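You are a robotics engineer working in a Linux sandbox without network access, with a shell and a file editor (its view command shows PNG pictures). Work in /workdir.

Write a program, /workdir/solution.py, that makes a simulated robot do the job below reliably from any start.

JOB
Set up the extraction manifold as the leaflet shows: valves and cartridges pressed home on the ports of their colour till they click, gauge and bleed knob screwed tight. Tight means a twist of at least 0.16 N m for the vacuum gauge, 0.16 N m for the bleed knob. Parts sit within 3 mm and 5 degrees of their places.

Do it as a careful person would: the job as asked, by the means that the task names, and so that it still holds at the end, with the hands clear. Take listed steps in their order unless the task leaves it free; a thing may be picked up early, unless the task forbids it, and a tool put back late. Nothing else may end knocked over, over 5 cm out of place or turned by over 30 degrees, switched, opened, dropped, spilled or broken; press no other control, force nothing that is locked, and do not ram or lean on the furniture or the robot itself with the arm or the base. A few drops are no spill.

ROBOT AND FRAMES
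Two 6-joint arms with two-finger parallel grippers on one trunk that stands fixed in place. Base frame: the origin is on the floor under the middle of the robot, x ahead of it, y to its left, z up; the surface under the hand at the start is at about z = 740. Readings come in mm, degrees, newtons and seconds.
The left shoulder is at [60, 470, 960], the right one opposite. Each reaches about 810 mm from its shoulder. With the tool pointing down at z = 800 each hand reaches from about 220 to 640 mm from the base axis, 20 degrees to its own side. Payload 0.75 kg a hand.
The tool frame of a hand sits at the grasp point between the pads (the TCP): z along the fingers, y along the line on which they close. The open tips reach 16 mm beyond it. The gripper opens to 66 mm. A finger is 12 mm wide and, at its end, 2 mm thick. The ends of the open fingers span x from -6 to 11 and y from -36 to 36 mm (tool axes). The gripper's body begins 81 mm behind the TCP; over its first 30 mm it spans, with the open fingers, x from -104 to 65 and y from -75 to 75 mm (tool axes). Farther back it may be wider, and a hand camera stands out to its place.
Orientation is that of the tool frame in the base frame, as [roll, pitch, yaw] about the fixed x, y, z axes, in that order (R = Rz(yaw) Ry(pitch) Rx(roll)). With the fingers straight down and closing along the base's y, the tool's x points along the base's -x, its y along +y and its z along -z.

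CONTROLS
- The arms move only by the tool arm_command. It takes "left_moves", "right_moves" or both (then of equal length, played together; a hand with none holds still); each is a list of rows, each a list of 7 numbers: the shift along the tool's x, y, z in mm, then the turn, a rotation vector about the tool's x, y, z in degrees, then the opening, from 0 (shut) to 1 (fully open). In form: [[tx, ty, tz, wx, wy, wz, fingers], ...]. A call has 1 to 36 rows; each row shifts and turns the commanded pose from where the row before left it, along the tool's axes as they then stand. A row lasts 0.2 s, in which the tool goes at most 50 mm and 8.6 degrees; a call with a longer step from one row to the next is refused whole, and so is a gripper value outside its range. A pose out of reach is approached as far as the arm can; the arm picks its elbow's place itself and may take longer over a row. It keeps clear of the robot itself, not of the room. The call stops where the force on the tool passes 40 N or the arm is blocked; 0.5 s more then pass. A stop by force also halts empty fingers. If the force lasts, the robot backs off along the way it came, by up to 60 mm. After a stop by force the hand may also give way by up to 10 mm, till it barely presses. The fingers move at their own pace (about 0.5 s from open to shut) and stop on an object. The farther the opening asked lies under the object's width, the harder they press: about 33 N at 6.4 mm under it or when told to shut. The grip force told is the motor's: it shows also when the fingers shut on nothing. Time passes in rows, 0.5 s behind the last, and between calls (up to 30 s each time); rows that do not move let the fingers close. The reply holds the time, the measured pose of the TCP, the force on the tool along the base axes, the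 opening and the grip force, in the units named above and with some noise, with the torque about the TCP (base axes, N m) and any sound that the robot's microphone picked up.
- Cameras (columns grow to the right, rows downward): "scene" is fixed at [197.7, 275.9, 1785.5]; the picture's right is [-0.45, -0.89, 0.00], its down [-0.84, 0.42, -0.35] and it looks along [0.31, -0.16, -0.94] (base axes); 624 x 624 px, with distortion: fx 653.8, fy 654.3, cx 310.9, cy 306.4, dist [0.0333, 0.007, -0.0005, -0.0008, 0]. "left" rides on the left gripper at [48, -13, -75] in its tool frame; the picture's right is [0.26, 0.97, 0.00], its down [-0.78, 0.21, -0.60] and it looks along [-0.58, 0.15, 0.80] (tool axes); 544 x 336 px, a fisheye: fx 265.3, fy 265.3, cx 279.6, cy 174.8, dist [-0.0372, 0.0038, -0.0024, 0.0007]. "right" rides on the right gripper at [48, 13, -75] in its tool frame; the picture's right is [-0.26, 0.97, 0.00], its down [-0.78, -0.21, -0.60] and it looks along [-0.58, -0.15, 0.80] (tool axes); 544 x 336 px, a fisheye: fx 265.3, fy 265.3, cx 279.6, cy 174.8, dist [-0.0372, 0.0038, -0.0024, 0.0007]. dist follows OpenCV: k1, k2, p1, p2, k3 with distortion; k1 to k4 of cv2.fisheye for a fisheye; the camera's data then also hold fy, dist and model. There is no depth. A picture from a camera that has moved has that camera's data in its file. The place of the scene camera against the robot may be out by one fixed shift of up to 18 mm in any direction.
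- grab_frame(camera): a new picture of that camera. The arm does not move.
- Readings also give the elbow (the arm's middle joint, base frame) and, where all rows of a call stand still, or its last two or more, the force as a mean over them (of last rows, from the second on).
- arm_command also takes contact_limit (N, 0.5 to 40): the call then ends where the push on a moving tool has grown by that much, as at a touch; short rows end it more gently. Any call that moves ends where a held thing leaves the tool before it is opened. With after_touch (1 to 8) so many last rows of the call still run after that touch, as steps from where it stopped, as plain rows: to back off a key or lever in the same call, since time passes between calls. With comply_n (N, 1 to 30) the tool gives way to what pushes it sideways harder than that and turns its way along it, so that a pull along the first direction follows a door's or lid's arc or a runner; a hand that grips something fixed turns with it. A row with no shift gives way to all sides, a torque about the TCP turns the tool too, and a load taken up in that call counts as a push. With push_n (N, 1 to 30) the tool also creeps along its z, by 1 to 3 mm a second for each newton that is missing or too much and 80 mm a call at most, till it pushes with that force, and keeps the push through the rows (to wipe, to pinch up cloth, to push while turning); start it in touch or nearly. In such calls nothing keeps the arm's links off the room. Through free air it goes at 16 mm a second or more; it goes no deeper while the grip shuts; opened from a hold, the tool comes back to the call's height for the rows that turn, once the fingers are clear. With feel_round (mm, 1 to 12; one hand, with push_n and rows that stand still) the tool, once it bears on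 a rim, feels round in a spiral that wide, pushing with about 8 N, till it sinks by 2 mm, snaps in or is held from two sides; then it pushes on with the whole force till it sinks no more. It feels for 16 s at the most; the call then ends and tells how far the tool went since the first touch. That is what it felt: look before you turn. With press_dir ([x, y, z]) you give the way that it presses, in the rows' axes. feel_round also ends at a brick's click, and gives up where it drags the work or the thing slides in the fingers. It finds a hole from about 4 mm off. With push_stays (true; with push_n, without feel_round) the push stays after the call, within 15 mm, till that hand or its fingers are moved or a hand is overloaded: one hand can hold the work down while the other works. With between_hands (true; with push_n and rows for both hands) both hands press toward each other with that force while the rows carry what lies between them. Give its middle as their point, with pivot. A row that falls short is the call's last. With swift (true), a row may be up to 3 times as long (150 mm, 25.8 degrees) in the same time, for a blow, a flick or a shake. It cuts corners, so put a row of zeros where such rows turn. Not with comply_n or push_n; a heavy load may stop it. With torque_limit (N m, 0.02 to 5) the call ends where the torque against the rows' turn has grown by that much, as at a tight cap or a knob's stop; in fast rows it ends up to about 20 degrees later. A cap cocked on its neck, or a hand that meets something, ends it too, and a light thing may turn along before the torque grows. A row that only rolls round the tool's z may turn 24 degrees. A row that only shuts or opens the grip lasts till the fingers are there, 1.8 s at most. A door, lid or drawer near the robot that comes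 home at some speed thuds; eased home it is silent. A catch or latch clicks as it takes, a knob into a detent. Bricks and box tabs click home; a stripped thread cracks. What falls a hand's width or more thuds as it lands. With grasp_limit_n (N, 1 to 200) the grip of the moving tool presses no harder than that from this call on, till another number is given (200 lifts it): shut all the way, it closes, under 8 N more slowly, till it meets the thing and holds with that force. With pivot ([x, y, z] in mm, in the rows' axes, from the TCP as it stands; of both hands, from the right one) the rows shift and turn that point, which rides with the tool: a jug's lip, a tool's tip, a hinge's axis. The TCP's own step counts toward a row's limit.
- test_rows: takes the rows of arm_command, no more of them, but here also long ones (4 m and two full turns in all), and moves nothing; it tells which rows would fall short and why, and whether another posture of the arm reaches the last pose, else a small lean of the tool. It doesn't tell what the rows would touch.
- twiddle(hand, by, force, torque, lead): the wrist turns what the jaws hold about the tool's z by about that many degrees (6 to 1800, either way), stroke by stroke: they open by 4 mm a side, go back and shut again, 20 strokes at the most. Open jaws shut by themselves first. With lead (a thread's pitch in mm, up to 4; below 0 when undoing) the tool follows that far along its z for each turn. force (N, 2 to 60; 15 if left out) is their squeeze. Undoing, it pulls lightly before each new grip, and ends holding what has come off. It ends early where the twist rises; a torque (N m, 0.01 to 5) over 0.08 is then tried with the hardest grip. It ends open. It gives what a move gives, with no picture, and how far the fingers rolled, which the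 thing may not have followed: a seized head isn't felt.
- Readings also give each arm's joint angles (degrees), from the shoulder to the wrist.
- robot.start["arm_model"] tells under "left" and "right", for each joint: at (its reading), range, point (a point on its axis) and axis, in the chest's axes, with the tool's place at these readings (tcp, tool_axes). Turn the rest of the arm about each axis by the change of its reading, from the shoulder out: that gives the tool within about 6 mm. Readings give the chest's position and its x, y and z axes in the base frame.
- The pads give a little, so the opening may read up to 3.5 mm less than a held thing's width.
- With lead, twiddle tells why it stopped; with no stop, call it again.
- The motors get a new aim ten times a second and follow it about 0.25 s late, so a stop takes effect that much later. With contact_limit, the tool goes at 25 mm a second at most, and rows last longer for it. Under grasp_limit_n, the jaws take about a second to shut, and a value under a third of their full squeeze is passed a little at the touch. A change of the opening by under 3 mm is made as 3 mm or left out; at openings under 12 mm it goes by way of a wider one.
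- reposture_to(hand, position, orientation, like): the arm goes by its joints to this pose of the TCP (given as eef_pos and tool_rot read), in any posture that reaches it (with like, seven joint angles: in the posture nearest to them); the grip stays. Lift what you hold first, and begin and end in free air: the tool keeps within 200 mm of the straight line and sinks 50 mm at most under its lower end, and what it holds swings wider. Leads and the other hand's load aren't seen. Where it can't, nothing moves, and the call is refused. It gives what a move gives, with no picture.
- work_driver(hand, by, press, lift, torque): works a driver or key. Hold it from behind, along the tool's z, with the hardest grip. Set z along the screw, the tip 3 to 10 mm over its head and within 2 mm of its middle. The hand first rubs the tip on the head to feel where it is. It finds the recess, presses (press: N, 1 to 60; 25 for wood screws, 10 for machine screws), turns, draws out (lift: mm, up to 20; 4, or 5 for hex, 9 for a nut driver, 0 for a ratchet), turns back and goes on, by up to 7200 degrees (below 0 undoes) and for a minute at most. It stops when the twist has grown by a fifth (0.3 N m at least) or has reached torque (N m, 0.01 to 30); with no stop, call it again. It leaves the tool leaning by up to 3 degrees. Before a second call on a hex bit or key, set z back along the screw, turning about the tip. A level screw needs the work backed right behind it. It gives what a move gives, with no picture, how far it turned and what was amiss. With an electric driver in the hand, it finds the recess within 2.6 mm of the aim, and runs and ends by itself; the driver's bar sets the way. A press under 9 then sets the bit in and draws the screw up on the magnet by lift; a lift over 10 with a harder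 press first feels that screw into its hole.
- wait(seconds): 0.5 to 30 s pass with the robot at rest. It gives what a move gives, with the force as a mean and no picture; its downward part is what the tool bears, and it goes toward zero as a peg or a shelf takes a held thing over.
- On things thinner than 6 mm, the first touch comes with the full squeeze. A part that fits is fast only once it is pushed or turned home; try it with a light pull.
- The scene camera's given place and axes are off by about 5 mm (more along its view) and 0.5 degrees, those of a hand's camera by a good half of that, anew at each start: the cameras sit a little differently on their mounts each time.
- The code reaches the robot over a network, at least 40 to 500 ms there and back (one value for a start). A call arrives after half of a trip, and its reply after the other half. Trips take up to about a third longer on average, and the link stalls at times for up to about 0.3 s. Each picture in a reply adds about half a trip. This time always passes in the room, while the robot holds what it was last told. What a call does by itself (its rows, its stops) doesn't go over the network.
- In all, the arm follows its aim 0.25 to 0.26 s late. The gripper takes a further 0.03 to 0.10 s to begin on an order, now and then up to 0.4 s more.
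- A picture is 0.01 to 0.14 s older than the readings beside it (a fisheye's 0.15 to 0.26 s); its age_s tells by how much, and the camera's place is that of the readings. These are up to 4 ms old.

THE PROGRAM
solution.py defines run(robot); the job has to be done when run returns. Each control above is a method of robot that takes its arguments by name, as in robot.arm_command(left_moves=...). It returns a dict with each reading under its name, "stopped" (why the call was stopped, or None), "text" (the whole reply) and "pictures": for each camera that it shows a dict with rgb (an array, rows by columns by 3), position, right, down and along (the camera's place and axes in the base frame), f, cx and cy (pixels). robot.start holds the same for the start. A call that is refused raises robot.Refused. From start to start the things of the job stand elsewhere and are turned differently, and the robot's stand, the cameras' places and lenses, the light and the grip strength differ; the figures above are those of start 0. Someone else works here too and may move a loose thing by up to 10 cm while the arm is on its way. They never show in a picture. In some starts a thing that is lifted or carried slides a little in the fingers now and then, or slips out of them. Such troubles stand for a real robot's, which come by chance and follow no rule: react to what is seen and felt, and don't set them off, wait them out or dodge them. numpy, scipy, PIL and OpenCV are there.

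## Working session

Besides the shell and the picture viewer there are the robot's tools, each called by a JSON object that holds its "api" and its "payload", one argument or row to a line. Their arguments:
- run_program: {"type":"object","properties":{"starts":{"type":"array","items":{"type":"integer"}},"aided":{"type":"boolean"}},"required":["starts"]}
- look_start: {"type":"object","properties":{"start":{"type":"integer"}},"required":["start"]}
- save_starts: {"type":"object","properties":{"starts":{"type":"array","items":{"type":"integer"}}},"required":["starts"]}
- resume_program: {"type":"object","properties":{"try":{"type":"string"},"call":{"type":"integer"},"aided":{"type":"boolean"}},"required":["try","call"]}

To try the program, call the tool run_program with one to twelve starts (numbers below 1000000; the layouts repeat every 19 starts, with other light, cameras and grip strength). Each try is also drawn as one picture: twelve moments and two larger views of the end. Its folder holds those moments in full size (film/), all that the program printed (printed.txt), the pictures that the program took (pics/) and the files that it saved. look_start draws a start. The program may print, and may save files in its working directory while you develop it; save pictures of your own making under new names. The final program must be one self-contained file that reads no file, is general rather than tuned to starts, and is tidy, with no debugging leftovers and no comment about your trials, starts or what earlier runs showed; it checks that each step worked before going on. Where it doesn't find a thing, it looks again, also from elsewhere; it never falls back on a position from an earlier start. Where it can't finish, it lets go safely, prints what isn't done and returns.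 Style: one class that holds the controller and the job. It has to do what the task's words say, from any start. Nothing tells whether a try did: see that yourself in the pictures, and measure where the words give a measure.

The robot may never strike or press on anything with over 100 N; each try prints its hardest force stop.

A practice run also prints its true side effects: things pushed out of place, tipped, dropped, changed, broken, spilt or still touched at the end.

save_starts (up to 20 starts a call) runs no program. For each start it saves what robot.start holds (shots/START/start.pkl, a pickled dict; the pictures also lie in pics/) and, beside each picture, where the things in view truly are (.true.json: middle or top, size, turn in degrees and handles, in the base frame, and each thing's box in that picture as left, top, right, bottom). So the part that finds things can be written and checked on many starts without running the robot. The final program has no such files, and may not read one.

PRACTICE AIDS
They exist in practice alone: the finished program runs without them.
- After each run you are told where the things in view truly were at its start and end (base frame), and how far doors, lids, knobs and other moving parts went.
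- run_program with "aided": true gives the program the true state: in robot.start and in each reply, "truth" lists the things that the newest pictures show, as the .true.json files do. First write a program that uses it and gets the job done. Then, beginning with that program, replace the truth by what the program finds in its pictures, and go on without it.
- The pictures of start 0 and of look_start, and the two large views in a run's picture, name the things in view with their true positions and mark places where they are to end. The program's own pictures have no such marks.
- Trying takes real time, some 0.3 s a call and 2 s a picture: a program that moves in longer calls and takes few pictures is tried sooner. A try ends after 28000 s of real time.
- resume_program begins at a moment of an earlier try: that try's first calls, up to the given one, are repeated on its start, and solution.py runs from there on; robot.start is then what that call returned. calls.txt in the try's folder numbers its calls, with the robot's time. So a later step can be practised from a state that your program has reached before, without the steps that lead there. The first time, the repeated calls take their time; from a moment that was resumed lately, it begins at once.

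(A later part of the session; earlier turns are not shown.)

```bash
cd /workdir && cat p_core.py p_move.py
```

```text
# ---------------------------------------------------------------- the controller and the job

HANDS = ("left", "right")
SIDE = {"left": 1, "right": -1}
OTHER = {"left": "right", "right": "left"}
REACH, EASY_REACH = 586.0, 552.0  # from shoulder to wrist
LOWEST = 9.0  # degrees that the upper arm still rises at the shoulder's stop
GIVE = np.array([0, 0.23, 0.15, 0.4, 0.4, 0])  # degrees that a joint yields to 1 N m
TIGHT = 0.16  # N m
SQUEEZE = {"knob": 200, "gauge": 25}  # grips at which the pads slip at about twice that twist
CRAMPED = -18  # the worst rating of a hold that is still tried
TRIES = 5
WRING = 25  # degrees to each side by which a part is turned out of a port
PLAY = doubt([1.0, 1.0, 0.05], [0.03, 0.03, 0.4])  # how far a touch may jog a thing that stands


def work_area(hand):
    """The middles of the patches of table that a hand can reach."""
    return [np.array([x, SIDE[hand] * y, TABLE]) for y in (165, 495, -165) for x in (370, 700) if x + y > 100 and x - y < 800]


class Trouble(Exception):
    """A step did not go as planned."""


class ManifoldJob:
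    """Keeps one estimate of arms, cameras and things, moves the arms by it and does the leaflet's steps."""

    def __init__(self, robot):
        self.robot, self.now = robot, robot.start
        self.shapes, self.packed = kit()
        self.nodes, self.spread, self.arms = {}, np.zeros((0, 0)), {}
        self.holds, self.barred, self.lost, self.unsure, self.clicks = {}, {}, set(), [], 0
        self.first_scene = None
        chest = frame(self.now["chest position"], square_up(np.transpose(self.now["chest axes"])))
        for hand in HANDS:
            chain = make_chain(self.now["arm_model"][hand], chest)
            read = self.read_pose(hand)
            given = inverse(read) @ make_view(self.now["pictures"][hand])["pose"]
            self.arms[hand] = {"chain": chain, "joints": chain["at"], "seen at": chain["at"], "given": given,
                               "command": shifted(read, 5 * UP), "bias": np.zeros(6), "opening": 1.0, "offsets": np.zeros(6),
                               "sums": 0.1 * np.eye(3, 4), "slot": self.new_slot(np.diag(np.radians([0.9, 0.7, 0.9, 2.3, 2, 2.3]) ** 2))}
            about = lever(frame(chain["shoulder"]), np.eye(4))
            self.add(hand + " base", None, np.eye(4), about @ doubt(2.5, 0.3) @ about.T)
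            self.add(hand, hand + " base", np.eye(4), doubt(0.8, 0.25))
            self.add(hand + " camera", hand, given, doubt(3.2, 0.3))
        self.add("scene camera", None, make_view(self.now["pictures"]["scene"])["pose"], doubt(10, 0.5))
        self.take_in(self.now)

    # ------------------------------------------------------------ the estimate: a tree of poses with one covariance

    def new_slot(self, spread):
        size = len(self.spread)
        self.spread = np.pad(self.spread, (0, 6))
        self.spread[size:, size:] = spread
        return slice(size, size + 6)

    def add(self, name, parent, local, spread):
        """Puts a thing at a pose on its parent, forgetting what was known about it."""
        slot = self.nodes[name]["slot"] if name in self.nodes else self.new_slot(spread)
        self.spread[slot], self.spread[:, slot] = 0, 0
        self.spread[slot, slot] = spread
        self.nodes[name] = {"parent": parent, "local": local, "slot": slot}

    def loosen(self, name, spread):
        slot = self.nodes[name]["slot"]
        self.spread[slot, slot] += spread

    def trace(self, name):
        """A node's pose, and its twist for each error in the estimate."""
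        if name is None:
            return np.eye(4), np.zeros((6, len(self.spread)))
        node = self.nodes[name]
        pose, rates = self.trace(node["parent"])
        if name in self.arms:
            arm = self.arms[name]
            link, joint_rates = forward(arm["chain"], arm["joints"] + arm["offsets"])
            rates = lever(pose, pose @ link) @ rates
            rates[:, arm["slot"]] += spin(pose) @ joint_rates
            pose = pose @ link
        rates = lever(pose, pose @ node["local"]) @ rates
        pose = pose @ node["local"]
        rates[:, node["slot"]] += spin(pose)
        return pose, rates

    def pose(self, name):
        return self.trace(name)[0]

    def relation(self, name, other):
        """Both poses, and the twist of the first against the other for each error in the estimate."""
        (pose, rates), (base, base_rates) = self.trace(name), self.trace(other)
        return pose, base, rates - lever(base, pose) @ base_rates

    def hand_to(self, name, parent, spread):
        """From now on the thing rides with another parent."""
        pose, base, link = self.relation(name, parent)
        node, change = self.nodes[name], np.eye(len(self.spread))
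        change[node["slot"]] = spin(pose).T @ link
        self.spread = change @ self.spread @ change.T
        node["parent"], node["local"] = parent, inverse(base) @ pose
        self.loosen(name, spread)

    def lose(self, name):
        self.hand_to(name, None, doubt(30, 10))
        self.lost.add(name)

    def correct(self, change):
        for node in self.nodes.values():
            node["local"] = nudged(node["local"], change[node["slot"]])
        for arm in self.arms.values():
            arm["offsets"] = arm["offsets"] + change[arm["slot"]]

    def children(self, parent):
        return [name for name, node in self.nodes.items() if node["parent"] == parent and name in self.shapes]

    def things(self):
        return [name for name in self.nodes if name in self.shapes]

    def held(self, hand):
        return next(iter(self.children(hand)), None)

    # ------------------------------------------------------------ looking

    def tool_at(self, hand, view):
        """The tool's reading at a picture's moment. The camera's given place has a fixed shift, learnt as the hand turns."""
        arm, read = self.arms[hand], self.read_pose(hand)
        tool = view["pose"] @ inverse(arm["given"])
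        rates = np.eye(3) - read[:3, :3] @ arm["chain"]["tool"][:3, :3].T
        arm["sums"] = arm["sums"] + rates.T @ np.c_[rates, view["pose"][:3, 3] - carry(read, arm["given"][:3, 3])]
        return shifted(tool, -rates @ np.linalg.solve(arm["sums"][:, :3], arm["sums"][:, 3]))

    def snap(self, camera):
        """A new picture, with the fingers masked and the arm's joints brought up to its moment."""
        view = make_view(self.robot.grab_frame(camera=camera)["pictures"][camera])
        view["camera"] = camera + " camera"
        if camera in self.arms:
            arm, slot = self.arms[camera], self.nodes[camera]["slot"]
            arm["joints"] = backward(arm["chain"], self.tool_at(camera, view), arm["joints"])
            keep = 0.97 * np.exp(-np.linalg.norm(arm["joints"] - arm["seen at"]) / np.radians(60))
            arm["seen at"] = arm["joints"]
            self.nodes[camera]["local"] = blend(np.eye(4), self.nodes[camera]["local"], keep)
            self.spread[slot] *= keep
            self.spread[:, slot] *= keep
            self.loosen(camera, (1 - keep ** 2) * doubt(0.8, 0.25))
            view["free"] = view["lens"] = lit_area(view["rgb"])
            to_camera = inverse(self.nodes[view["camera"]]["local"])
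            for side, piece in itertools.product((1, -1), FINGER):
                blank_out(view, carry(to_camera, finger_points(hull_points(piece, 20), side, self.gap(camera))))
                blank_out(view, carry(to_camera, finger_points(piece, side, self.gap(camera))))
        return view

    def outline(self, view, name):
        """The edges of a thing, and of what is packed in it, that nothing hides from the view's camera."""
        inside = [child for child in self.children(name) if name in ("stand", "tray")]
        model = joined(self.shapes[name], [(self.shapes[child], self.nodes[child]["local"][:3, 3]) for child in inside])
        pose, eye = self.pose(name), self.pose(view["camera"])[:3, 3]
        table = visible_edges(model, carry(inverse(pose), eye))
        for other in self.things():
            if other != name and other not in inside:
                back = inverse(self.pose(other))
                table = table[~hidden(self.shapes[other], carry(back, eye), carry(back @ pose, table[:, :3]))]
        return shape([table])

    def measure(self, view, name, least=0.6, model=None, leeway=None):
        """Fits a thing's outline in a view and, if enough of it is found, corrects the estimate.

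        The leeway is how far it may have moved unnoticed; it is granted if that fits clearly better."""
        model = model or self.outline(view, name)
        pose, view["pose"], link = self.relation(name, view["camera"])
        prior = link @ self.spread @ link.T + (doubt(0.08, 0.04) if view["fisheye"] else doubt(1.0, 0.2))
        found = locate(view, model, pose, prior)
        if leeway is not None and (found is None or found["share"] < 0.97 or found["surprise"] > 15):
            wide = prior + spin(pose) @ leeway @ spin(pose).T
            moved = locate(view, model, pose, wide)
            if moved and moved["share"] >= least and (found is None or merit(moved, 1.0) > 1.1 * merit(found, 1.0) + 3):
                self.loosen(name, leeway)
                found, prior = moved, wide
        if found is None or found["share"] < least or found["count"] < 14 or found["surprise"] > 45:
            return False
        gain = self.spread @ link.T @ np.linalg.inv(prior)
        seen = inverse(view["pose"]) @ found["pose"]
        for _ in range(3 if view["fisheye"] else 1):
            self.correct(gain @ gap_between(self.pose(name), self.pose(view["camera"]) @ seen))
        self.spread -= gain @ (prior - found["doubt"]) @ gain.T
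        self.spread = (self.spread + self.spread.T) / 2
        return True

    def slip(self, name, shift, turn_degrees):
        """The doubt of a held thing that may have slid and pivoted between the pads."""
        local = self.nodes[name]["local"]
        closing = np.array([0.0, 1.0, 0.0])
        pads = frame(PINCH, square_up(np.stack([np.cross(closing, local[:3, 2]), closing, local[:3, 2]], 1)))
        rates = spin(local).T @ lever(pads, local) @ spin(pads)
        return rates @ doubt(shift * np.array([0.4, 0.1, 1]), turn_degrees * np.array([0.5, 1, 0.5])) @ rates.T

    def sight_fingers(self, hand):
        """Finds where the hand's camera truly sits, from the fingers in its picture."""
        view = self.snap(hand)
        view["free"] = view["lens"]
        return self.measure(view, hand, 0.8, finger_outline(self.gap(hand)))

    def find(self, view, name, spots):
        """Searches a picture for a thing, within 165 mm of each of the spots. A small one may have toppled since it was seen."""
        view["pose"] = self.pose(view["camera"])
        root = "tank" if self.nodes.get(name, {}).get("parent") else name
        level, eye = TABLE if root == name else self.pose(name)[2, 3], view["pose"][:3, 3]
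        flat, pitch = (plumb_view(view, (*spots[0][:2], level)), 55) if view["fisheye"] else (dict(view), 110)
        model = joined(self.shapes[name], [(self.shapes[part], at) for part, (holder, at) in self.packed.items()
                                           if holder == name and self.nodes.get(part, {"parent": name})["parent"] == name])
        rests = [(np.eye(4), [0] if name not in SLABS else range(-180, 180 if name in ("tank", "tray", "lid") else 0, 5))]
        if name not in SLABS and root == name and name in self.nodes:
            rests += [(rest, range(0, 360, 15)) for rest in topples(name, model)]
            if not view["fisheye"]:
                flat["free"] = changes(self.first_scene, view["image"])
            for other in set(self.things()) - self.lost - {name, *map(self.held, HANDS)}:
                for corners in solid_corners(self.shapes[other]):
                    blank_out(flat, carry(inverse(flat["pose"]) @ self.pose(other), corners))
        steps, finds = np.arange(-110, 111, pitch), []
        places = [(spot[0] + x, spot[1] + y, level) for spot in spots for x in steps for y in steps]
        for rest, yaws in rests:
            ranked = search(flat, model, [upright(place, yaw) @ rest for place in places for yaw in yaws],
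                            0.8 * pitch * flat["f"][0] / (eye[2] - level))
            fits = [fit(flat, model, guess, doubt([60, 60, 8], [0.5, 0.5, 6]), guess, shift) for _, guess, shift in ranked[:12]]
            finds += [{**one, "rest": rest} for one in fits if one]
        found = best_fit(finds)
        if found is None or found["share"] < 0.55:
            return False
        at = (found["pose"] @ inverse(found["rest"]))[:3, 3]
        pose = upright(eye + (at - eye) * (level - eye[2]) / (at[2] - eye[2]), yaw_of(found["pose"])) @ found["rest"]
        if root != name:
            pose = pose @ inverse(self.pose(name)) @ self.pose(root)
        loose = doubt([20, 20, 0.3], [1.5, 1.5, 12] if is_toppled(pose) else [0.1, 0.1, 4])
        self.add(root, None, pose, spin(pose).T @ loose @ spin(pose))
        for part, (holder, at) in self.packed.items():
            if holder == name and part not in self.nodes:
                self.add(part, name, frame(at), doubt([0.3, 0.3, 0.1], 0.4))
        return self.measure(view, name, 0.5)

    # ------------------------------------------------------------ readings

    def read_pose(self, hand):
        return frame(self.now[hand + "_eef_pos"], Rotation.from_euler("xyz", self.now[hand + "_tool_rot"], degrees=True).as_matrix())

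    def gap(self, hand):
        return self.now[hand + "_finger_gap"]

    def take_in(self, reply):
        self.now = reply
        self.clicks += "heard: snap" in reply.get("text", "")
        for hand, arm in self.arms.items():
            arm["joints"] = backward(arm["chain"], self.read_pose(hand), np.radians(reply[hand + "_joint angles"])[arm["chain"]["real"]])

    # ------------------------------------------------------------ moving (poses are true ones, as far as they are known)

    def joints_for(self, hand, goal, near=None):
        """The joint readings at which the tool is at the goal."""
        arm = self.arms[hand]
        local = inverse(self.pose(hand + " base")) @ goal @ inverse(self.nodes[hand]["local"])
        return backward(arm["chain"], local, (arm["joints"] if near is None else near) + arm["offsets"]) - arm["offsets"]

    def outreach(self, hand, goal):
        """The way from the shoulder to where the wrist would be."""
        chain = self.arms[hand]["chain"]
        return carry(goal, chain["wrist"]) - carry(self.nodes[hand + " base"]["local"], chain["shoulder"])

    def stretch(self, hand, goal):
        return np.linalg.norm(self.outreach(hand, goal))

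    def slopes(self, hand, goal):
        """How steeply the upper arm and the forearm would rise."""
        out, links = self.outreach(hand, goal), np.array(self.arms[hand]["chain"]["links"])
        far = np.linalg.norm(out)
        return np.arcsin(out[2] / far) + [1, -1] * np.arccos(np.minimum((far ** 2 + links ** 2 - links[::-1] ** 2) / (2 * far * links), 1))

    def bend(self, hand, goal):
        """How many degrees the tool would be off the forearm's line, or off the side where the wrist flips."""
        slope, ahead = self.slopes(hand, goal)[1], unit(self.outreach(hand, goal) * [1, 1, 0])
        under = goal[:3, 2] @ (np.sin(slope) * ahead - np.cos(slope) * UP)
        aside = abs(goal[:3, 2] @ np.cross(UP, ahead))
        return np.degrees(np.arcsin(min(np.hypot(under, aside) if under > 0 else max(aside + 0.3 * under, 0), 1)))

    def bearing(self, hand, goal):
        """The heading from the shoulder to the tool, and by how much the tool's own heading differs from it."""
        way = goal[:3, 3] - self.arms[hand]["chain"]["shoulder"]
        ahead = np.degrees(np.arctan2(way[1], way[0]))
        return ahead, wrap(heading_of(goal) - ahead)

    def drawn_in(self, hand, goal, reach=REACH):
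        """The goal, moved level toward the shoulder as far as needed to reach it."""
        out = self.outreach(hand, goal)
        spare = np.sqrt(max(reach ** 2 - out[2] ** 2, 0)) - np.linalg.norm(out[:2])
        return shifted(goal, min(spare, 0) * np.append(unit(out[:2]), 0))

    def slack(self, hand, joints, push=0.0):
        """How far each joint sags from its aim while the tool pushes down so hard, and how far friction makes it trail."""
        chain = self.arms[hand]["chain"]
        pose, rates = forward(chain, joints)
        wrist, body, tip = (-(lever(pose, pose @ frame(point)) @ rates)[2] for point in (chain["wrist"], (0, 0, -100), PINCH))
        load = 0.00981 * (0.7 * wrist + 0.9 * body)
        load[1] += 0.00981 * (wrist[1] - wrist[2])
        weight = kind_of(self.held(hand))["weight"] if self.held(hand) else 0.0
        return (np.radians(load * [0, 0.12, 0.05, 0, 0, 0] + 0.001 * GIVE * (weight - push) * tip),
                np.radians([0.17, 0.57 + 0.05 * abs(load[1]), 0.9 - 0.11 * abs(load[2]), 0.1, 0.2, 0.2]))

    def aim(self, hand):
        """Where the motors are told to be; a stop leaves them an offset that bears the arm's weight."""
        arm = self.arms[hand]
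        return backward(arm["chain"], arm["command"], arm["joints"]) + arm["bias"]

    def send(self, hand, steps, **options):
        """Plays a row for each step: an aim for the joints, a new opening in mm, or None to hold still."""
        arm, rows = self.arms[hand], []
        for step in steps:
            if np.isscalar(step):
                arm["opening"] = float(np.clip(step / FULL_GAP, 0, 1))
            start = arm["command"]
            goal = forward(arm["chain"], step - arm["bias"])[0] if np.ndim(step) else start
            twist = gap_between(start, goal)
            count = int(max(np.linalg.norm(twist[:3]) / 48, np.linalg.norm(twist[3:]) / np.radians(8.5))) + 1
            for share in np.arange(1, count + 1) / count:
                part = inverse(arm["command"]) @ blend(start, goal, share)
                row = np.round(np.r_[part[:3, 3], np.degrees(turn_of(part))], 4)
                rows.append([*row.tolist(), arm["opening"]])
                arm["command"] = nudged(arm["command"], np.r_[row[:3], np.radians(row[3:])])
        for first in range(0, len(rows), 36):
            self.take_in(self.robot.arm_command(**{hand + "_moves": rows[first:first + 36]}, **options))
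            stopped = self.now["stopped"] or ("out of reach" if "out of reach" in self.now["text"] else None)
            if stopped:
                arm["command"], arm["bias"] = self.read_pose(hand), -self.slack(hand, arm["joints"])[0]
            name = self.held(hand)
            if name and self.gap(hand) < kind_of(name)["width"] - 7:
                self.lose(name)
                raise Trouble(f"the {name} slipped out of the fingers")
            if stopped:
                return stopped
        return None

    def follow(self, hand, steps, relax=True, **options):
        """Like send, but through poses, with sag and friction made up for. Learns from what the end misses by."""
        arm = self.arms[hand]
        joints, aims, resting = arm["joints"], [], True
        for step in steps:
            if not np.ndim(step):
                aims.append(step)
                resting = True
                continue
            before, joints = joints, self.joints_for(hand, step, joints)
            sag, drag = self.slack(hand, joints)
            push = drag * np.clip((joints - before) / np.radians(0.04), -1, 1)
            if resting and len(steps) > 1:
                aims.append(before - sag + push)
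            aims.append(joints - sag + push)
            resting = False
        stopped = self.send(hand, aims + [None, None, joints - sag][:3 if relax else 1], **options)
        if not stopped:
            believed = backward(arm["chain"], arm["command"], arm["joints"])
            arm["command"] = forward(arm["chain"], believed + 0.4 * np.clip(arm["joints"] - joints, -0.02, 0.02))[0]
        return stopped

    def glide(self, hand, *goals, pace=30.0, opening=None, **options):
        """Takes the wrist along straight lines to the goals, easing in and out."""
        wrist, poses = frame(self.arms[hand]["chain"]["wrist"]), []
        for start, goal in zip([self.pose(hand), *goals], goals):
            twist = gap_between(start, goal)
            count = int(1.4 * max(np.linalg.norm(twist[:3]), 280 * np.linalg.norm(twist[3:])) / pace) + 1
            shares = (1 - np.cos(np.pi * np.arange(1, count + 1) / count)) / 2
            shares = 0.75 * shares + 0.25 * np.arange(1, count + 1) / count
            poses += [blend(start @ wrist, goal @ wrist, share) @ inverse(wrist) for share in shares]
        return self.follow(hand, poses if opening is None else [opening, *poses], **options)

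    def settle(self, hand, goal, point=PINCH, within=0.5, tries=6):
        """Corrects the tool until a point on it is where the goal has it. Gives what it still misses by."""
        for attempt in range(tries + 1):
            miss = carry(goal, point) - carry(self.pose(hand), point)
            if attempt == tries or np.linalg.norm(miss * [1, 1, 0.4]) < within or self.glide(hand, goal, pace=8):
                break
        return miss

    def swung(self, hand, aim, point, by):
        """The aim with a point on the tool swung sideways round the wrist, whose joints have little friction."""
        chain = self.arms[hand]["chain"]
        pose = forward(chain, aim)[0]
        wrist = carry(pose, chain["wrist"])
        out = carry(pose, point) - wrist
        swing = np.cross(out, by - UP * (by @ out) / out[2]) / (out @ out)
        return backward(chain, twisted(pose, np.r_[0, 0, 0, swing], wrist), aim)

    def creep(self, hand, point, by):
        """Moves a point on the tool a few mm by shoulder and wrist alone; the elbow's friction would spoil it."""
        arm, aim = self.arms[hand], self.aim(hand)
        if by[2]:
            pose, rates = forward(arm["chain"], arm["joints"])
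            way = (lever(pose, pose @ frame(point)) @ rates)[:3, 1]
            sag, drag = self.slack(hand, arm["joints"])
            aim[1] = arm["joints"][1] + by[2] / way[2] - sag[1] + drag[1] * np.sign(by[2] / way[2])
            by = by - way * by[2] / way[2]
        aim = self.swung(hand, aim, point, by)
        roll = np.radians([0, 0, 0, 0, 0, 2])  # small steps are only followed while some joint is on the move
        return self.send(hand, [aim + roll, aim - roll, aim])

    def trim(self, hand, goal, point=PINCH, within=0.5, tries=6):
        """Nudges the tool sideways until a point on it is over where the goal has it."""
        for attempt in range(tries + 1):
            miss = (carry(goal, point) - carry(self.pose(hand), point)) * [1, 1, 0]
            if attempt == tries or np.linalg.norm(miss) < within:
                return np.linalg.norm(miss)
            self.creep(hand, point, 0.8 * miss)

    def press(self, hand, goal, push, aside=np.zeros(3)):
        """Leans down on what keeps the tool from the goal, with all joints loaded so that the push is straight."""
        joints = self.joints_for(hand, goal)
        sag, drag = self.slack(hand, joints, push)
        aim = joints - sag + drag * np.clip((self.slack(hand, joints)[0] - sag) / np.radians(0.1), -1, 1)
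        return self.send(hand, [*np.linspace(self.aim(hand), self.swung(hand, aim, PINCH, aside), 5)[1:], None])

    def rise(self, hand, height):
        """Lifts the tool. A stretched arm moves its shoulder and then its elbow: together, their friction reads as a blow."""
        start, arm = self.pose(hand), self.arms[hand]
        if self.stretch(hand, start) < EASY_REACH + 12:
            return self.glide(hand, shifted(start, UP * height), pace=8)
        joints, aims = arm["joints"], []
        for shoulder, elbow in ((-6.0 - height / 11, -0.2), (0.2, 11.0)):
            change = np.radians([0, shoulder, elbow, 0, -shoulder - elbow, 0])
            for share in np.linspace(0, 1, 10):
                sag, drag = self.slack(hand, joints + share * change)
                aims.append(joints + share * change - sag + 0.7 * drag * np.sign(change))
            joints = joints + change
        return self.send(hand, aims + [None, joints - sag])

    def set_fingers(self, hand, opening, **options):
        self.send(hand, [opening], **options)

    def route(self, hand, goal):
        """The poses through which the hand, and what it holds, goes over everything on the table."""
        start, held = self.pose(hand), self.held(hand)
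        top = max([TABLE + RIM] + [self.pose(name)[2, 3] + height_of(self.shapes[name]) for name in self.things() if name != held])
        level = top + 30 + (start[2, 3] - self.pose(held)[2, 3] if held else 20)
        ends = [shifted(pose, UP * max(level - pose[2, 3], 0)) for pose in (start, goal)]
        ways = [self.drawn_in(hand, end, EASY_REACH) for end, pose in zip(ends, (start, goal)) if pose[2, 3] < level - 5]
        if np.linalg.norm((goal - start)[:2, 3]) < 50:
            ways = []
        headings = [sum(self.bearing(hand, end)) for end in ends]
        if np.ptp(headings) > 160 or min(self.bend(hand, blend(*ends, share)) for share in np.linspace(0.1, 0.9, 9)) < 10:
            middle = tool_pose(blend(*ends, 0.5)[:3, 3], np.mean(headings), 0)
            ways = [self.drawn_in(hand, pose) for pose in (ends[0], middle, ends[1])]
        return [*ways, self.drawn_in(hand, goal)]

    def travel(self, hand, goal, **options):
        """Goes to a pose in free air; more slowly with a heavy load, or after a stop."""
        heavy = self.held(hand) and kind_of(self.held(hand))["weight"] > 3
        for pace in (12, 8, 6) if heavy else (30, 12, 6):
            if not self.glide(hand, *self.route(hand, goal), pace=pace, **options):
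                return
        raise Trouble(f"the {hand} arm was stopped on its way")

    def park(self, hand):
        shoulder = self.arms[hand]["chain"]["shoulder"]
        heading = SIDE[hand] * 70
        goal = upright(shoulder, heading) @ tool_pose((200, 0, 70), 0, 0)
        if np.linalg.norm((goal - self.pose(hand))[:3, 3]) > 40:
            self.travel(hand, tool_pose(shoulder + [230, 0, 70], 0, 0))
            self.glide(hand, goal, pace=45)
```

```bash
cd /workdir && cat p_geom.py p_things.py; cat t57.py t90.py; cat d_dev.py xall.py x22.py
```

```text
import functools
import itertools

import cv2
import numpy as np
from scipy.spatial.transform import Rotation

UP = np.array([0.0, 0.0, 1.0])
TABLE = 740.0


# ---------------------------------------------------------------- poses (4 x 4, mm)

def unit(v):
    v = np.asarray(v, float)
    return v / np.maximum(np.linalg.norm(v, axis=-1, keepdims=True), 1e-12)


def frame(place=(0, 0, 0), axes=np.eye(3)):
    pose = np.eye(4)
    pose[:3, :3], pose[:3, 3] = axes, place
    return pose


def turn(vector):
    return cv2.Rodrigues(np.asarray(vector, float))[0]


def turn_of(axes):
    return Rotation.from_matrix(axes[:3, :3]).as_rotvec()


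def upright(place, yaw=0.0):
    return frame(place, turn(UP * np.radians(yaw)))


def yaw_of(pose):
    return float(np.degrees(np.arctan2(pose[1, 0], pose[0, 0])))


def wrap(angle, period=360.0):
    return (angle + period / 2) % period - period / 2


def inverse(pose):
    return frame(-pose[:3, :3].T @ pose[:3, 3], pose[:3, :3].T)


def carry(pose, points):
    return np.asarray(points, float) @ pose[:3, :3].T + pose[:3, 3]


def shifted(pose, by):
    return frame(by) @ pose


def twisted(pose, twist, about):
    """The pose shifted by twist[:3] and turned by twist[3:] round a point."""
    axes = turn(twist[3:])
    return frame(about + twist[:3] - axes @ about, axes) @ pose


def gap_between(a, b):
    """The twist that takes pose a to pose b, round a's origin."""
    return np.r_[b[:3, 3] - a[:3, 3], turn_of(b[:3, :3] @ a[:3, :3].T)]


def nudged(pose, twist):
    """The pose moved by a twist given in its own axes."""
    return pose @ frame(twist[:3], turn(twist[3:]))


def lever(a, b):
    """Takes a twist round pose a's origin to the same twist round pose b's origin."""
    matrix = np.eye(6)
    matrix[:3, 3:] = np.cross(np.eye(3), b[:3, 3] - a[:3, 3]).T
    return matrix


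def spin(pose):
    """Takes a twist in the pose's own axes to the outer axes."""
    return np.kron(np.eye(2), pose[:3, :3])


def blend(a, b, share):
    return twisted(a, gap_between(a, b) * share, a[:3, 3])


def spun(yaw):
    return upright((0, 0, 0), yaw)


def tool_pose(place, heading, lean):
    """A tool with a level closing line that leans from straight down toward a heading."""
    heading, lean = np.radians([heading, lean])
    z = np.array([np.sin(lean) * np.cos(heading), np.sin(lean) * np.sin(heading), -np.cos(lean)])
    y = np.array([-np.sin(heading), np.cos(heading), 0.0])
    return frame(place, np.stack([np.cross(y, z), y, z], 1))


def heading_of(tool):
    return float(np.degrees(np.arctan2(-tool[0, 1], tool[1, 1])))


def square_up(axes):
    u, _, v = np.linalg.svd(np.asarray(axes, float))
    return u @ v


def doubt(shift, turn_degrees):
    """Covariance of a twist with independent shifts (mm) and turns."""
    return np.diag(np.r_[np.broadcast_to(shift, 3), np.radians(np.broadcast_to(turn_degrees, 3))] ** 2 + 1e-12)


# ---------------------------------------------------------------- an arm's joints (radians)

def make_chain(model, chest):
    real = [0, 1, 3, 4, 5, 6]
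    points = carry(chest, np.array(model["point"])[real])
    tool = chest @ frame(model["tcp"], square_up(np.array(model["tool_axes"]).T))
    return {"real": real, "at": np.radians(model["at"])[real], "range": np.radians(model["range"])[real],
            "points": points, "axes": unit(np.array(model["axis"])[real]) @ chest[:3, :3].T, "tool": tool,
            "shoulder": points[1], "wrist": carry(inverse(tool), points[4]),
            "links": (np.linalg.norm(points[2] - points[1]), np.linalg.norm(points[4] - points[2]))}


def forward(chain, joints):
    """The tool's pose and its twist for a turn of each joint."""
    pose, axes, points = np.eye(4), [], []
    for axis, point, angle in zip(chain["axes"], chain["points"], joints - chain["at"]):
        axes.append(pose[:3, :3] @ axis)
        points.append(carry(pose, point))
        swing = turn(axis * angle)
        pose = pose @ frame(point - swing @ point, swing)
    pose = pose @ chain["tool"]
    return pose, np.vstack([np.cross(axes, pose[:3, 3] - np.array(points)).T, np.transpose(axes)])


def backward(chain, goal, joints):
    """The joints for a pose, nearest to the given ones."""
    scale = np.array([1, 1, 1, 150, 150, 150.0])
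    for _ in range(40):
        pose, rates = forward(chain, joints)
        miss, rates = gap_between(pose, goal) * scale, rates * scale[:, None]
        if np.abs(miss).max() < 2e-3:
            break
        step = np.linalg.solve(rates.T @ rates + 4 * np.eye(6), rates.T @ miss)
        joints = joints + step / max(1.0, np.abs(step).max() / 0.3)
    return joints


# ---------------------------------------------------------------- the kit (origin in the middle of each foot, z up)

HUES = {"red": (1, -0.55, -0.45), "yellow": (0.55, 0.35, -0.9), "green": (-0.9, 0.85, 0.05), "blue": (-0.7, -0.25, 0.95)}
ON_WHITE = {"red": (-0.3, -1, -1), "yellow": (-0.1, -0.35, -1), "green": (-1, -0.5, -0.85), "blue": (-1, -0.7, -0.15)}
BRASS, AMBER = HUES["yellow"], (0.6, -0.6, -1)
PORTS = {"red": -75.0, "yellow": -35.0, "green": 35.0, "blue": 75.0}
ROW = (-69.0, -23.0, 23.0, 69.0)
FLOOR, RIM, BLOCK_TOP, THREAD_FOOT, STUD_TOP, THREAD_TOP = 11.0, 104.0, 47.3, 49.5, 58.0, 60.0
LID_TOP, LID_LIP, RACK_TOP, HOLE_FLOOR, VALVE_TOP, TIP = 19.0, 6.0, 30.0, 5.0, 31.0, 10.0
GUIDES = {"stand": 11.7, "tray": 8.6, "rack": 23.5}  # how deep their holes are
STUDS = {"knob": (143.5, -33.3, 3.55), "gauge": (143.5, 33.0, 4.4)}


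def inside_out(edges):
    """The same edges with the tone on their other side."""
    return edges * np.repeat([1, 1, -1, 1, 1, 1], 3)


def under(z, radius, tone, side=0):
    """A circle as it shows from below."""
    edges = circle(0, 0, -z, radius, tone, side)
    edges[:, 12:15] = UP if side > 0 else edges[:, 12:15]
    return edges * np.r_[np.tile([1, 1, -1], 5), 1, 1, 1]


def dark_slab(x0, x1, y0, y1, top):
    sides = (x0, x1, y0, y1)
    return shape([oblong(*sides, top, DARK, -1), oblong(*sides, 0, DARK, 1), oblong(*sides, top, LIGHT, 1),
                  posts(*sides, 0, top, DARK)], boxes=[(*sides, 0, top)])


def tank_shape():
    outer, inner, block = (-108, 108, -48.2, 48.2), (-100, 100, -40.2, 40.2), (108, 166.8, -49.6, 49.6)
    edges = [oblong(*outer, RIM, DARK, -1), oblong(*outer, RIM - 1.9, DARK, 1), oblong(*inner, RIM, LIGHT, 1),
             oblong(*inner, RIM - 1.9, LIGHT, -1), oblong(*block, BLOCK_TOP, DARK, -1), oblong(*block, 0, DARK, 1),
             posts(*block, 0, BLOCK_TOP, DARK)]
    for x, y, radius in STUDS.values():
        edges += [circle(x, y, STUD_TOP, radius, BRASS, -1, 14), circle(x, y, BLOCK_TOP, radius, BRASS, 1, 14)]
    studs = [(*stud, BLOCK_TOP, STUD_TOP) for stud in STUDS.values()]
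    glass = [(-108, -100, -48, 48, 0, RIM), (100, 108, -48, 48, 0, RIM), (-108, 108, -48, -40, 0, RIM),
             (-108, 108, 40, 48, 0, RIM)]
    seal = [(*wall[:4], RIM - 1.9, RIM) for wall in glass]
    return shape(edges, [(*stud, BRASS) for stud in studs], [(*block, 0, BLOCK_TOP)] + seal, studs, glass)


def rack_shape():
    edges = [oblong(-98, 98, -38, 38, RACK_TOP, LIGHT)] + [circle(x, 0, RACK_TOP - 1.5, 11.6, DARK) for x in PORTS.values()]
    return shape(edges, (), [(-98, 98, -38, 38, 0, RACK_TOP - 1.5)], [(0, 0, 5.5, RACK_TOP, 82), (0, 0, 8.5, 64, 82)])


def lid_shape():
    handle = (-6.8, 6.8, -24.5, 24.5)
    edges = [oblong(-111, 111, -51, 51, LID_TOP, LIGHT), oblong(*handle, 40.3, DARK, -1),
             oblong(*handle, LID_TOP, DARK, 1), posts(*handle, LID_TOP, 40.3, DARK)]
    for colour, x in PORTS.items():
        edges += [circle(x, 0, LID_TOP, 13.25, ON_WHITE[colour]), inside_out(circle(x, 0, LID_TOP, 4.1, ON_WHITE[colour], 0, 10))]
    return shape(edges, boxes=[(*handle, LID_TOP, 40), (-111, 111, -51, 51, 8, LID_TOP)])


def vial_shape():
    edges = [circle(0, 0, 72, 10.7, AMBER, -1, 60), circle(0, 0, 72, 9.1, DARK, 1, 60), circle(0, 0, 58.3, 10.9, DARK, 1, 60),
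             circle(0, 0, 45.8, 10.9, LIGHT, 1, 60), circle(0, 0, 0, 10.7, AMBER, 1)]
    return shape(edges, [(0, 0, 10.8, 1, 45.8, AMBER)], drums=[(0, 0, 11, 0, 72)])


def valve_shape(colour):
    hue = HUES[colour]
    edges = [circle(0, 0, 31, 8.3, hue, -1, 32), circle(0, 0, 31, 8.3, LIGHT, 1, 32), circle(0, 0, 30.3, 2.5, DARK, 0, 8),
             circle(0, 0, 10.1, 8.38, hue, 1, 32), under(10.1, 8.3, hue, -1), under(31, 8.3, hue, 1)]
    return shape(edges, [(0, 0, 8.38, 10.1, 31, hue)], drums=[(0, 0, 8.4, 10, 31)])


def cartridge_shape(colour):
    hue = HUES[colour]
    edges = [circle(0, 0, 75, 10.55, LIGHT), circle(0, 0, 75, 5.9, DARK, 0, 16), circle(0, 0, 33.2, 8.03, hue, 1, 32),
             inside_out(circle(0, 0, 63.9, 8.03, hue, 1, 32))]
    return shape(edges, [(0, 0, 8.03, 33.2, 63.9, hue)], drums=[(0, 0, 8.0, 10, 75), (0, 0, 10.5, 73, 75)])


def gauge_shape():
    dial, skirt = circle(0, 0, 33, 19.45, LIGHT, 0, 48), circle(0, 0, 14.45, 22, EITHER, 1, 48)
    dial[:, 12:15] = unit(dial[:, :3] * [1, 1, 0]) + 0.3 * UP  # its far side is the silhouette, unless seen from above
    skirt[:, 12:15] += UP  # from below, a chamfer shows in its place
    edges = [dial, skirt, circle(0, 0, 33, 19.6, EITHER, -1, 32), circle(0, 0, 33, 1.9, DARK, 0, 10),
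             under(14.2, 20.6, EITHER), under(31.5, 21.8, EITHER, 1), under(0, 9.3, BRASS, -1), under(14, 9.3, BRASS, 1)]
    walls = [(0, 0, 22, 15, 30, EITHER), (0, 0, 9.3, 1, 14, BRASS)]
    return shape(edges, walls, drums=[(0, 0, 22, 14.5, 33), (0, 0, 9.3, 0.3, 14)])


def knob_shape():
    edges = [circle(0, 0, 19, 12.6, BRASS, -1, 32), circle(0, 0, 0, 12.6, BRASS, 1, 32),
             under(0, 12.6, BRASS, -1), under(19, 12.6, BRASS, 1), under(0, 4.2, DARK)]
    return shape(edges, [(0, 0, 12.8, 0, 19, BRASS)], drums=[(0, 0, 13, 0, 19)])


def kit():
    """Every thing's shape, and for those packed in a holder, the holder and the place in it."""
    things = {"tank": tank_shape(), "rack": rack_shape(), "lid": lid_shape(), "gauge": gauge_shape(), "knob": knob_shape(),
              "stand": dark_slab(-95.3, 95.3, -20.8, 20.8, 17.7), "tray": dark_slab(-90, 90, -47.2, 47.2, 17.6)}
    packed = {}
    for number, (x, valve, cartridge) in enumerate(zip(ROW, ("yellow", "blue", "red", "green"), ("green", "red", "blue", "yellow"))):
        for name, model, holder, at in ((f"vial {number + 1}", vial_shape(), "stand", (x, 0, 6)),
                                        (f"{valve} valve", valve_shape(valve), "tray", (x, -25, 9)),
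                                        (f"{cartridge} cartridge", cartridge_shape(cartridge), "tray", (x, 25, 9))):
            things[name], packed[name] = model, (holder, at)
    return things, packed


def topples(name, model):
    """The poses in which a round thing may lie on the table."""
    tilts = [turn([np.radians(tilt), 0, 0]) for tilt in {"gauge": (50, 90, 180), "knob": (90, 180)}.get(name, (90,))]
    return [frame(-UP * (model["edges"][:, :3] @ axes[2]).min(), axes) for axes in tilts]


def is_toppled(pose):
    return pose[2, 2] < 0.9


SLABS = ("tank", "rack", "stand", "lid", "tray")
OWNERS = {"tank": "left", "rack": "left", "stand": "left", "lid": "left", "tray": "right", "gauge": "right", "knob": "right"}
# How each kind of thing is handled. at, width: where it is pinched. higher: how much higher that may be. lean: the
# hand's least. spare: extra opening on the way in and out. hover: where it waits over its socket's mouth.
# entry: how deep it goes to stand, under that push. stands: whether it does so on the bare table.
FIELDS = ("at", "higher", "width", "weight", "lean", "spare", "hover", "entry", "push", "stands")
KINDS = {kind: dict(zip(FIELDS, values)) for kind, values in {
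    "rack": (73, 5, 16.0, 2.5, 16, 12, 13, 5.0, 3, True),
    "vial": (64, 5, 22.0, 0.2, 16, 10, 14, 4.0, 3, True),
    "knob": (12, 10, 26.0, 0.1, 16, 10, 14, 4.0, 5, True),
    "gauge": (23, 10, 44.0, 0.6, 16, 9, 14, 4.5, 5, True),
    "lid": (31, 5, 13.5, 4.3, 16, 12, 14, 4.5, 5, True),
    "valve": (24, 5, 16.8, 0.0, 20, 16, 12, 2.8, 9, False),
    "cartridge": (30, 10, 16.0, 0.1, 20, 16, 12, 2.3, 9, False)}.items()}


def kind_of(name):
    return next(KINDS[word] for word in name.split() if word in KINDS)
# find + plans on all layouts
from rs import *
import json
from multiprocessing import Pool
class R: pass
def job(s):
    r=R(); r.start=pickle.load(open(f'shots/{s}/start.pkl','rb')); j=ManifoldJob(r); v=make_view(r.start['pictures']['scene']); v['camera']='scene camera'
    T=json.load(open(glob.glob(f'shots/{s}/pics/*scene*.true.json')[0])); T=T if isinstance(T,list) else T['things']
    out=[]
    for name,hand in OWNERS.items():
        ok=j.find(v,name,work_area(hand)); k={'gauge':'vacuum gauge','knob':'bleed knob','lid':'manifold lid','rack':'vial rack'}.get(name); t=[t for t in T if t['name']==k]
        e=np.linalg.norm(j.pose(name)[:2,3]-t[0]['centre'][:2]) if t and name in j.nodes else 0
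        if not ok or e>20: out.append(f'{name}: {ok} {e:.0f} intruth={bool(t)}')
    return j,out
def f(s):
    j,out=job(s)
    for name in ('knob','gauge'):
        if name in j.nodes and 'tank' in j.nodes:
            try: h=j.plan('right',name,j.pose('tank')@frame(np.append(STUDS[name][:2],THREAD_TOP)),kind_of(name)['entry']); out.append(f"{name} at {h['at']} lean {h['lean']} from {h['from']:.0f} ease {h['ease']:.1f} sc {h['score']:.1f}")
            except Trouble as t: out.append(str(t))
    return s,out
if __name__=='__main__':
    with Pool(2) as p:
        for s,o in p.imap(f,range(19)): print(s,' | '.join(o),flush=True)
from t88 import *
from multiprocessing import Pool
def f(i):
    rng=np.random.default_rng(i); run=['043_start115','043_start116','043_start114','043_start117'][i%4]
    j=after(run,90); rs._L.clear(); name=['gauge','knob'][i//4%2]
    while 1:
        q=np.array([rng.uniform(520,720),rng.uniform(-360,-100),TABLE])
        if min(distance_to(j.shapes[o],carry(inverse(P),[q+10*UP])) for o,P in j.places_without(name).items())>38: break
    R=topples(name,j.shapes[name]); k=rng.integers(len(R)); j.add(name,None,upright(q,rng.uniform(0,360))@R[k],doubt(1,1))
    import io,contextlib; s=io.StringIO(); z=j.pose(name)[:3,2]
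    with contextlib.redirect_stdout(s): ok=trial(j,name)
    return f"{name} {q[:2].round()} {z} {ok} {s.getvalue().count('->')} "+' '.join(l.split()[3]+'/'+l.split()[5] for l in s.getvalue().split('\n') if '->' in l)
with Pool(2) as p:
    for o in p.imap(f,range(32)): print(o)

import pickle, base64, time, zlib
np.set_printoptions(precision=1,suppress=True,linewidth=200)
def overlay(view,items,scale=2):
    im=cv2.resize((255*(view['rgb']/255.)**.8).astype(np.uint8),None,fx=scale,fy=scale,interpolation=cv2.INTER_CUBIC)
    for model,pose in items:
        t,px,n=draw_outline(view,model,pose)
        if not len(t): continue
        miss,found=find_edges(view,px,n,t[:,15:],1.5)
        for p,m,f in zip(px,miss,found):
            cv2.circle(im,tuple(np.rint(((p+.5)*scale-.5)*16).astype(int)),16,(0,255,0) if f and abs(m)<1 else (255,0,255),-1,cv2.LINE_AA,4)
    return im
class Spy:
    def __init__(s,robot): s.r=robot; s.n=0; s.start=robot.start; s.Refused=robot.Refused; s.truth=robot.start.get('truth'); s.calls=[]
    def __getattr__(s,k):
        def f(**kw):
            r=getattr(s.r,k)(**kw); s.n+=1
            if r.get('truth'): s.truth=r['truth']
            s.calls.append((s.n,k,kw,{a:b for a,b in r.items() if a!='pictures'}))
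            if k!='grab_frame':
                ex=[l for l in r['text'].split('\n') if l and not l.startswith(('left_','right_','time','chest','left joints','right joints','stops so far','stopped in'))]
                if ex or r['stopped']: print(f'   [{s.n}] t={r["time"]} stopped={r["stopped"]}',ex)
            return r
        return f
TN={'vial':'amber vial','rack':'vial rack','lid':'manifold lid','valve':'flow valve','cartridge':'extraction cartridge','gauge':'vacuum gauge','knob':'bleed knob','tank':'glass vacuum tank'}
class Dev(ManifoldJob):
    def __init__(s,robot,state=None):
        robot=Spy(robot); s.shots=[]
        if state:
            s.__dict__.update(pickle.loads(zlib.decompress(base64.b64decode(state)))); s.robot=robot; robot.n=s.n0; [s.__dict__.setdefault(k,v) for k,v in dict(holds={},lost=set(),unsure=[],barred={},clicks=0).items()]; s.shapes,s.packed=kit(); s.first_scene=np.float32(getattr(s,'first_scene',0))
            for a in s.arms.values(): a.setdefault('bias',np.zeros(6)); a.setdefault('sums',0.1*np.eye(3,4)); p=a['chain']['points']; a['chain']['links']=(np.linalg.norm(p[2]-p[1]),np.linalg.norm(p[4]-p[2]))
            if 'left_eef_pos' in robot.start: s.take_in(robot.start)
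        else: ManifoldJob.__init__(s,robot)
    def state(s):
        d={k:v for k,v in s.__dict__.items() if k not in('robot','shots','shapes','packed','view','first_scene','pick')}; d['now']={k:v for k,v in s.now.items() if k!='pictures'}; d['n0']=s.robot.n; return d
    def mark(s,tag):
        open(f'state_{s.robot.n}.txt','w').write(base64.b64encode(zlib.compress(pickle.dumps({**s.state(),'first_scene':np.float16(s.first_scene)}))).decode()); print(f'== MARK {tag} call {s.robot.n} t={s.now["time"]}')
    def snap(s,camera):
        v=ManifoldJob.snap(s,camera); s.shots.append(dict(n=s.robot.n,view={k:(cv2.imencode('.jpg',x,[cv2.IMWRITE_JPEG_QUALITY,98,cv2.IMWRITE_JPEG_SAMPLING_FACTOR,cv2.IMWRITE_JPEG_SAMPLING_FACTOR_444])[1] if k=='rgb' else np.packbits(x) if k in('free','lens') else x) for k,x in v.items() if k!='image'},state=zlib.compress(pickle.dumps(s.state())),truth=s.robot.truth,items=[])); return v
    def true(s,name):
        k=[v for a,v in TN.items() if a in name]; T=[t for t in s.robot.truth or [] if k and t['name']==k[0]]
        if not T: return ''
        c=carry(s.pose(name),UP*height_of(s.shapes[name])/2); t=min(T,key=lambda t:np.linalg.norm(c-t['centre']))
        return f"true {t['centre']} yaw {t['yaw']} tilt {t['tilt']} z {t['foot_top_z']} est-true {c-t['centre']}"
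    def measure(s,view,name,least=0.6,model=None,leeway=None):
        global locate
        got=[]; keep=locate
        def spy(*a):
            got.append(keep(*a)); return got[-1]
        model=model or s.outline(view,name); locate=spy; cam=view['camera']; a=inverse(s.pose(cam))@s.pose(name); c0=s.pose(cam)
        ok=ManifoldJob.measure(s,view,name,least,model,leeway); locate=keep; f=got[-1]
        b=inverse(s.pose(cam))@s.pose(name); d=gap_between(c0@a,c0@b)
        print(f"  [{s.robot.n}] {cam[:5]} {name}: {'ok' if ok else 'FAIL'}",*[f and f"{f['share']:.2f}/{f['count']}/s{f['surprise']:.0f}" for f in got],d[:3],np.degrees(d[3:]), s.true(name) if name in s.shapes and (s.nodes[name]['parent'] in HANDS or not ok) else '')
        s.shots[-1]['items'].append((name,model,b if ok or not f else inverse(c0)@f['pose'],ok,np.packbits(view['free'])))
        return ok
    def plan(s,*a):
        h=ManifoldJob.plan(s,*a); print('plan',a[1],{k:round(float(v),1) for k,v in h.items() if k in('at','to','ease','score')}); return h
    def pick(s,hand,name,hold):
        print('pick',name,hold['from'],hold['lean'],s.pose(name)[:3,2]*100); ManifoldJob.pick(s,hand,name,hold)
    def tell(s,tag,hand,goal=None):
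        p=s.pose(hand); n=s.held(hand)
        print(f"[{s.robot.n}] {tag}: t={s.now['time']} pinch",carry(p,PINCH),'miss',None if goal is None else carry(goal,PINCH)-carry(p,PINCH),'F',s.now.get(hand+'_mean force',s.now[hand+'_contact_force']),'T',s.now[hand+'_wrist_torque'],'gap',s.gap(hand),s.now[hand+'_grasp_force'])
    def done(s):
        pickle.dump(dict(shots=s.shots,calls=s.robot.calls),open('log.pkl','wb'))
def guarded(robot,f,state=None):
    j=Dev(robot,state)
    try: f(j)
    except Exception:
        import traceback; print(traceback.format_exc()[-900:])
    j.mark('end'); j.done(); print('\n'*3000)
def job(j):
    if not STATE: j.survey(); j.k=0; j.mark('surveyed')
    for text,*action in j.steps()[j.k:globals().get('LAST',99)]:
        if not j.attempt(*action): print('Trouble: GAVE UP'); break
        j.k+=1; j.mark(text)
    j.leave(); print('UNSURE',j.unsure)
    j.snap('scene')
def run(robot): guarded(robot,job,STATE)
def job(j):
    j.survey(); j.mark('surveyed')
    rng=np.random.default_rng(int(abs(j.pose('gauge')[0,3]*1000))); todo={'rack','knob','gauge','lid'}; pick=j.pick
    def dropping(hand,name,hold):
        pick(hand,name,hold)
        if name in todo:
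            todo.remove(name); up=rng.uniform(30,100)
            j.glide(hand,j.drawn_in(hand,shifted(j.pose(hand),UP*up),EASY_REACH),pace=12)
            j.set_fingers(hand,hold['width']+rng.uniform(3,8)); print('DROP',name,round(up))
            j.set_fingers(hand,0)
    j.pick=dropping
    for text,*action in j.steps():
        if text.startswith('vial') or 'pressed' in text: continue
        if action[1] in ('knob','gauge'): action=[j.fetch,'right',action[1],'tank',np.append(STUDS[action[1]][:2],THREAD_TOP),4.5]
        ok=j.attempt(*action); print('RESULT',text,ok,j.true(action[2] if action[1]=='right' else action[1]))
        if action[1]=='right' and j.held('right'): j.attempt(j.put_back,'right')
        if not ok: j.attempt(j.leave)
        del j.pick; j.mark(text); j.pick=dropping
    del j.pick; j.leave(); print('UNSURE',j.unsure)
    j.snap('scene')
def run(robot): guarded(robot,job,STATE)
```

```bash
cd /workdir && cat t88.py rs.py sm.py ed.py; ls runs | tail -20; ls shots | head -50; df -h . | tail -1
```

```text
from rs import *
import rs
class Stop(Exception): pass
def trial(j,name):
    def pick(hand,name,hold):
        f=sys._getframe(1).f_locals; t=f['target']; j.res=t
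        print(f"   side {hold['from']} lean {hold['lean']} score {f['_']:.1f} -> z {t[:3,2]} at {t[:2,3]}",end=''); raise Stop
    j.pick=pick
    for k in range(4):
        if not is_toppled(j.pose(name)): break
        t0=time.time()
        try: j.stand_up('right',name)
        except Stop: j.add(name,None,j.res,doubt(1,1)); print(f' {time.time()-t0:.0f}s')
        except Trouble as t: print('  ',t); return False
    return not is_toppled(j.pose(name))
def after(run,n):
    s=[s['n'] for s in log(run)['shots'] if s['n']>n][0]; return at(run,s)[0]
if __name__=='__main__':
  for run,n,name in (('043_start115',195,'gauge'),('043_start116',119,'knob'),('043_start114',205,'gauge'),('042_start105',371,'gauge'),('042_start105',304,'gauge')):
    j,v,x=at(run,n); j.lost=set()
    if run!='043_start114': j.find(v,name,[j.pose(name)[:3,3]])
    print(run,name,j.pose(name)[:3,3],j.pose(name)[:3,2]); print(trial(j,name))
# reload the job's state at a shot
import pickle,zlib,glob,sys,time
import numpy as np
from lib import *
np.set_printoptions(precision=2,suppress=True,linewidth=200)
_L={}
def log(run):
    if run not in _L: _L[run]=pickle.load(open(sorted(glob.glob(f'runs/{run}*'),key=len)[0]+'/log.pkl','rb'))
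    return _L[run]
def unpack(view):
    v=dict(view); v.pop('maps',None)
    if v['rgb'].ndim<3:
        v['rgb']=cv2.imdecode(v['rgb'],1)
        for k in ('free','lens'):
            if k in v: v[k]=np.unpackbits(v[k])[:v['rgb'].size//3].reshape(v['rgb'].shape[:2])>0
    return v
def at(run,n):
    x=[s for s in log(run)['shots'] if s['n']==n][0]
    j=ManifoldJob.__new__(ManifoldJob); j.__dict__.update(pickle.loads(zlib.decompress(x['state']))); j.shapes,j.packed=kit()
    v=unpack(x['view']); v['image']=make_view(dict(rgb=v['rgb'],right=[1,0,0],down=[0,1,0],along=[0,0,1],position=[0,0,0],f=1,cx=0,cy=0))['image']
    return j,v,x
# python3 sm.py 035 [starts] : summary
import sys,glob,re
for d in sorted(glob.glob(f'runs/{sys.argv[1]}_start*'),key=lambda d:int(d.split('start')[1])):
    if sys.argv[2:] and d.split('start')[1] not in sys.argv[2:]: continue
    T=open(d+'/printed.txt').read().split('\n'); out=[]; n=0; marks=[]
    for l in T:
        m=re.match(r'\s*\[(\d+)\]',l)
        if m: n=int(m[1])
        if l.startswith('== MARK'): marks.append(l.split('call ')[1].split()[0])
        if l.startswith('Trouble') or 'Error' in l or 'left the tool' in l or 'thud' in l or 'crack' in l: out.append(f'{n}:{l.strip()[:90] if not l.strip().startswith("[") else re.sub(r"^.*stopped=","",l)[:90]}')
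    out=[o for i,o in enumerate(out) if not('left the tool' in o and any('left the tool' in p for p in out[max(0,i-2):i]))][:14]
    print(d.split('/')[1],'marks',' '.join(marks)); [print('    ',o) for o in out]
def sub(f,a,b,c=1):
    s=open(f).read(); assert a in s,(f,a); open(f,'w').write(s.replace(a,b) if c==0 else s.replace(a,b,c))
def cut(f,a,b,new):
    s=open(f).read(); i=s.index(a); k=s.index(b,i) if b else len(s); open(f,'w').write(s[:i]+new+s[k:])
042_start100
042_start101
042_start102
042_start103
042_start104
042_start105
042_start106
042_start14
042_start16
042_start17
042_start31
042_start40
043_start110
043_start111
043_start112
043_start113
043_start114
043_start115
043_start116
043_start117
0
1
10
11
12
13
14
15
16
17
18
2
3
4
5
6
7
8
9
/dev/vda        252G   11G   71G  13% /
```

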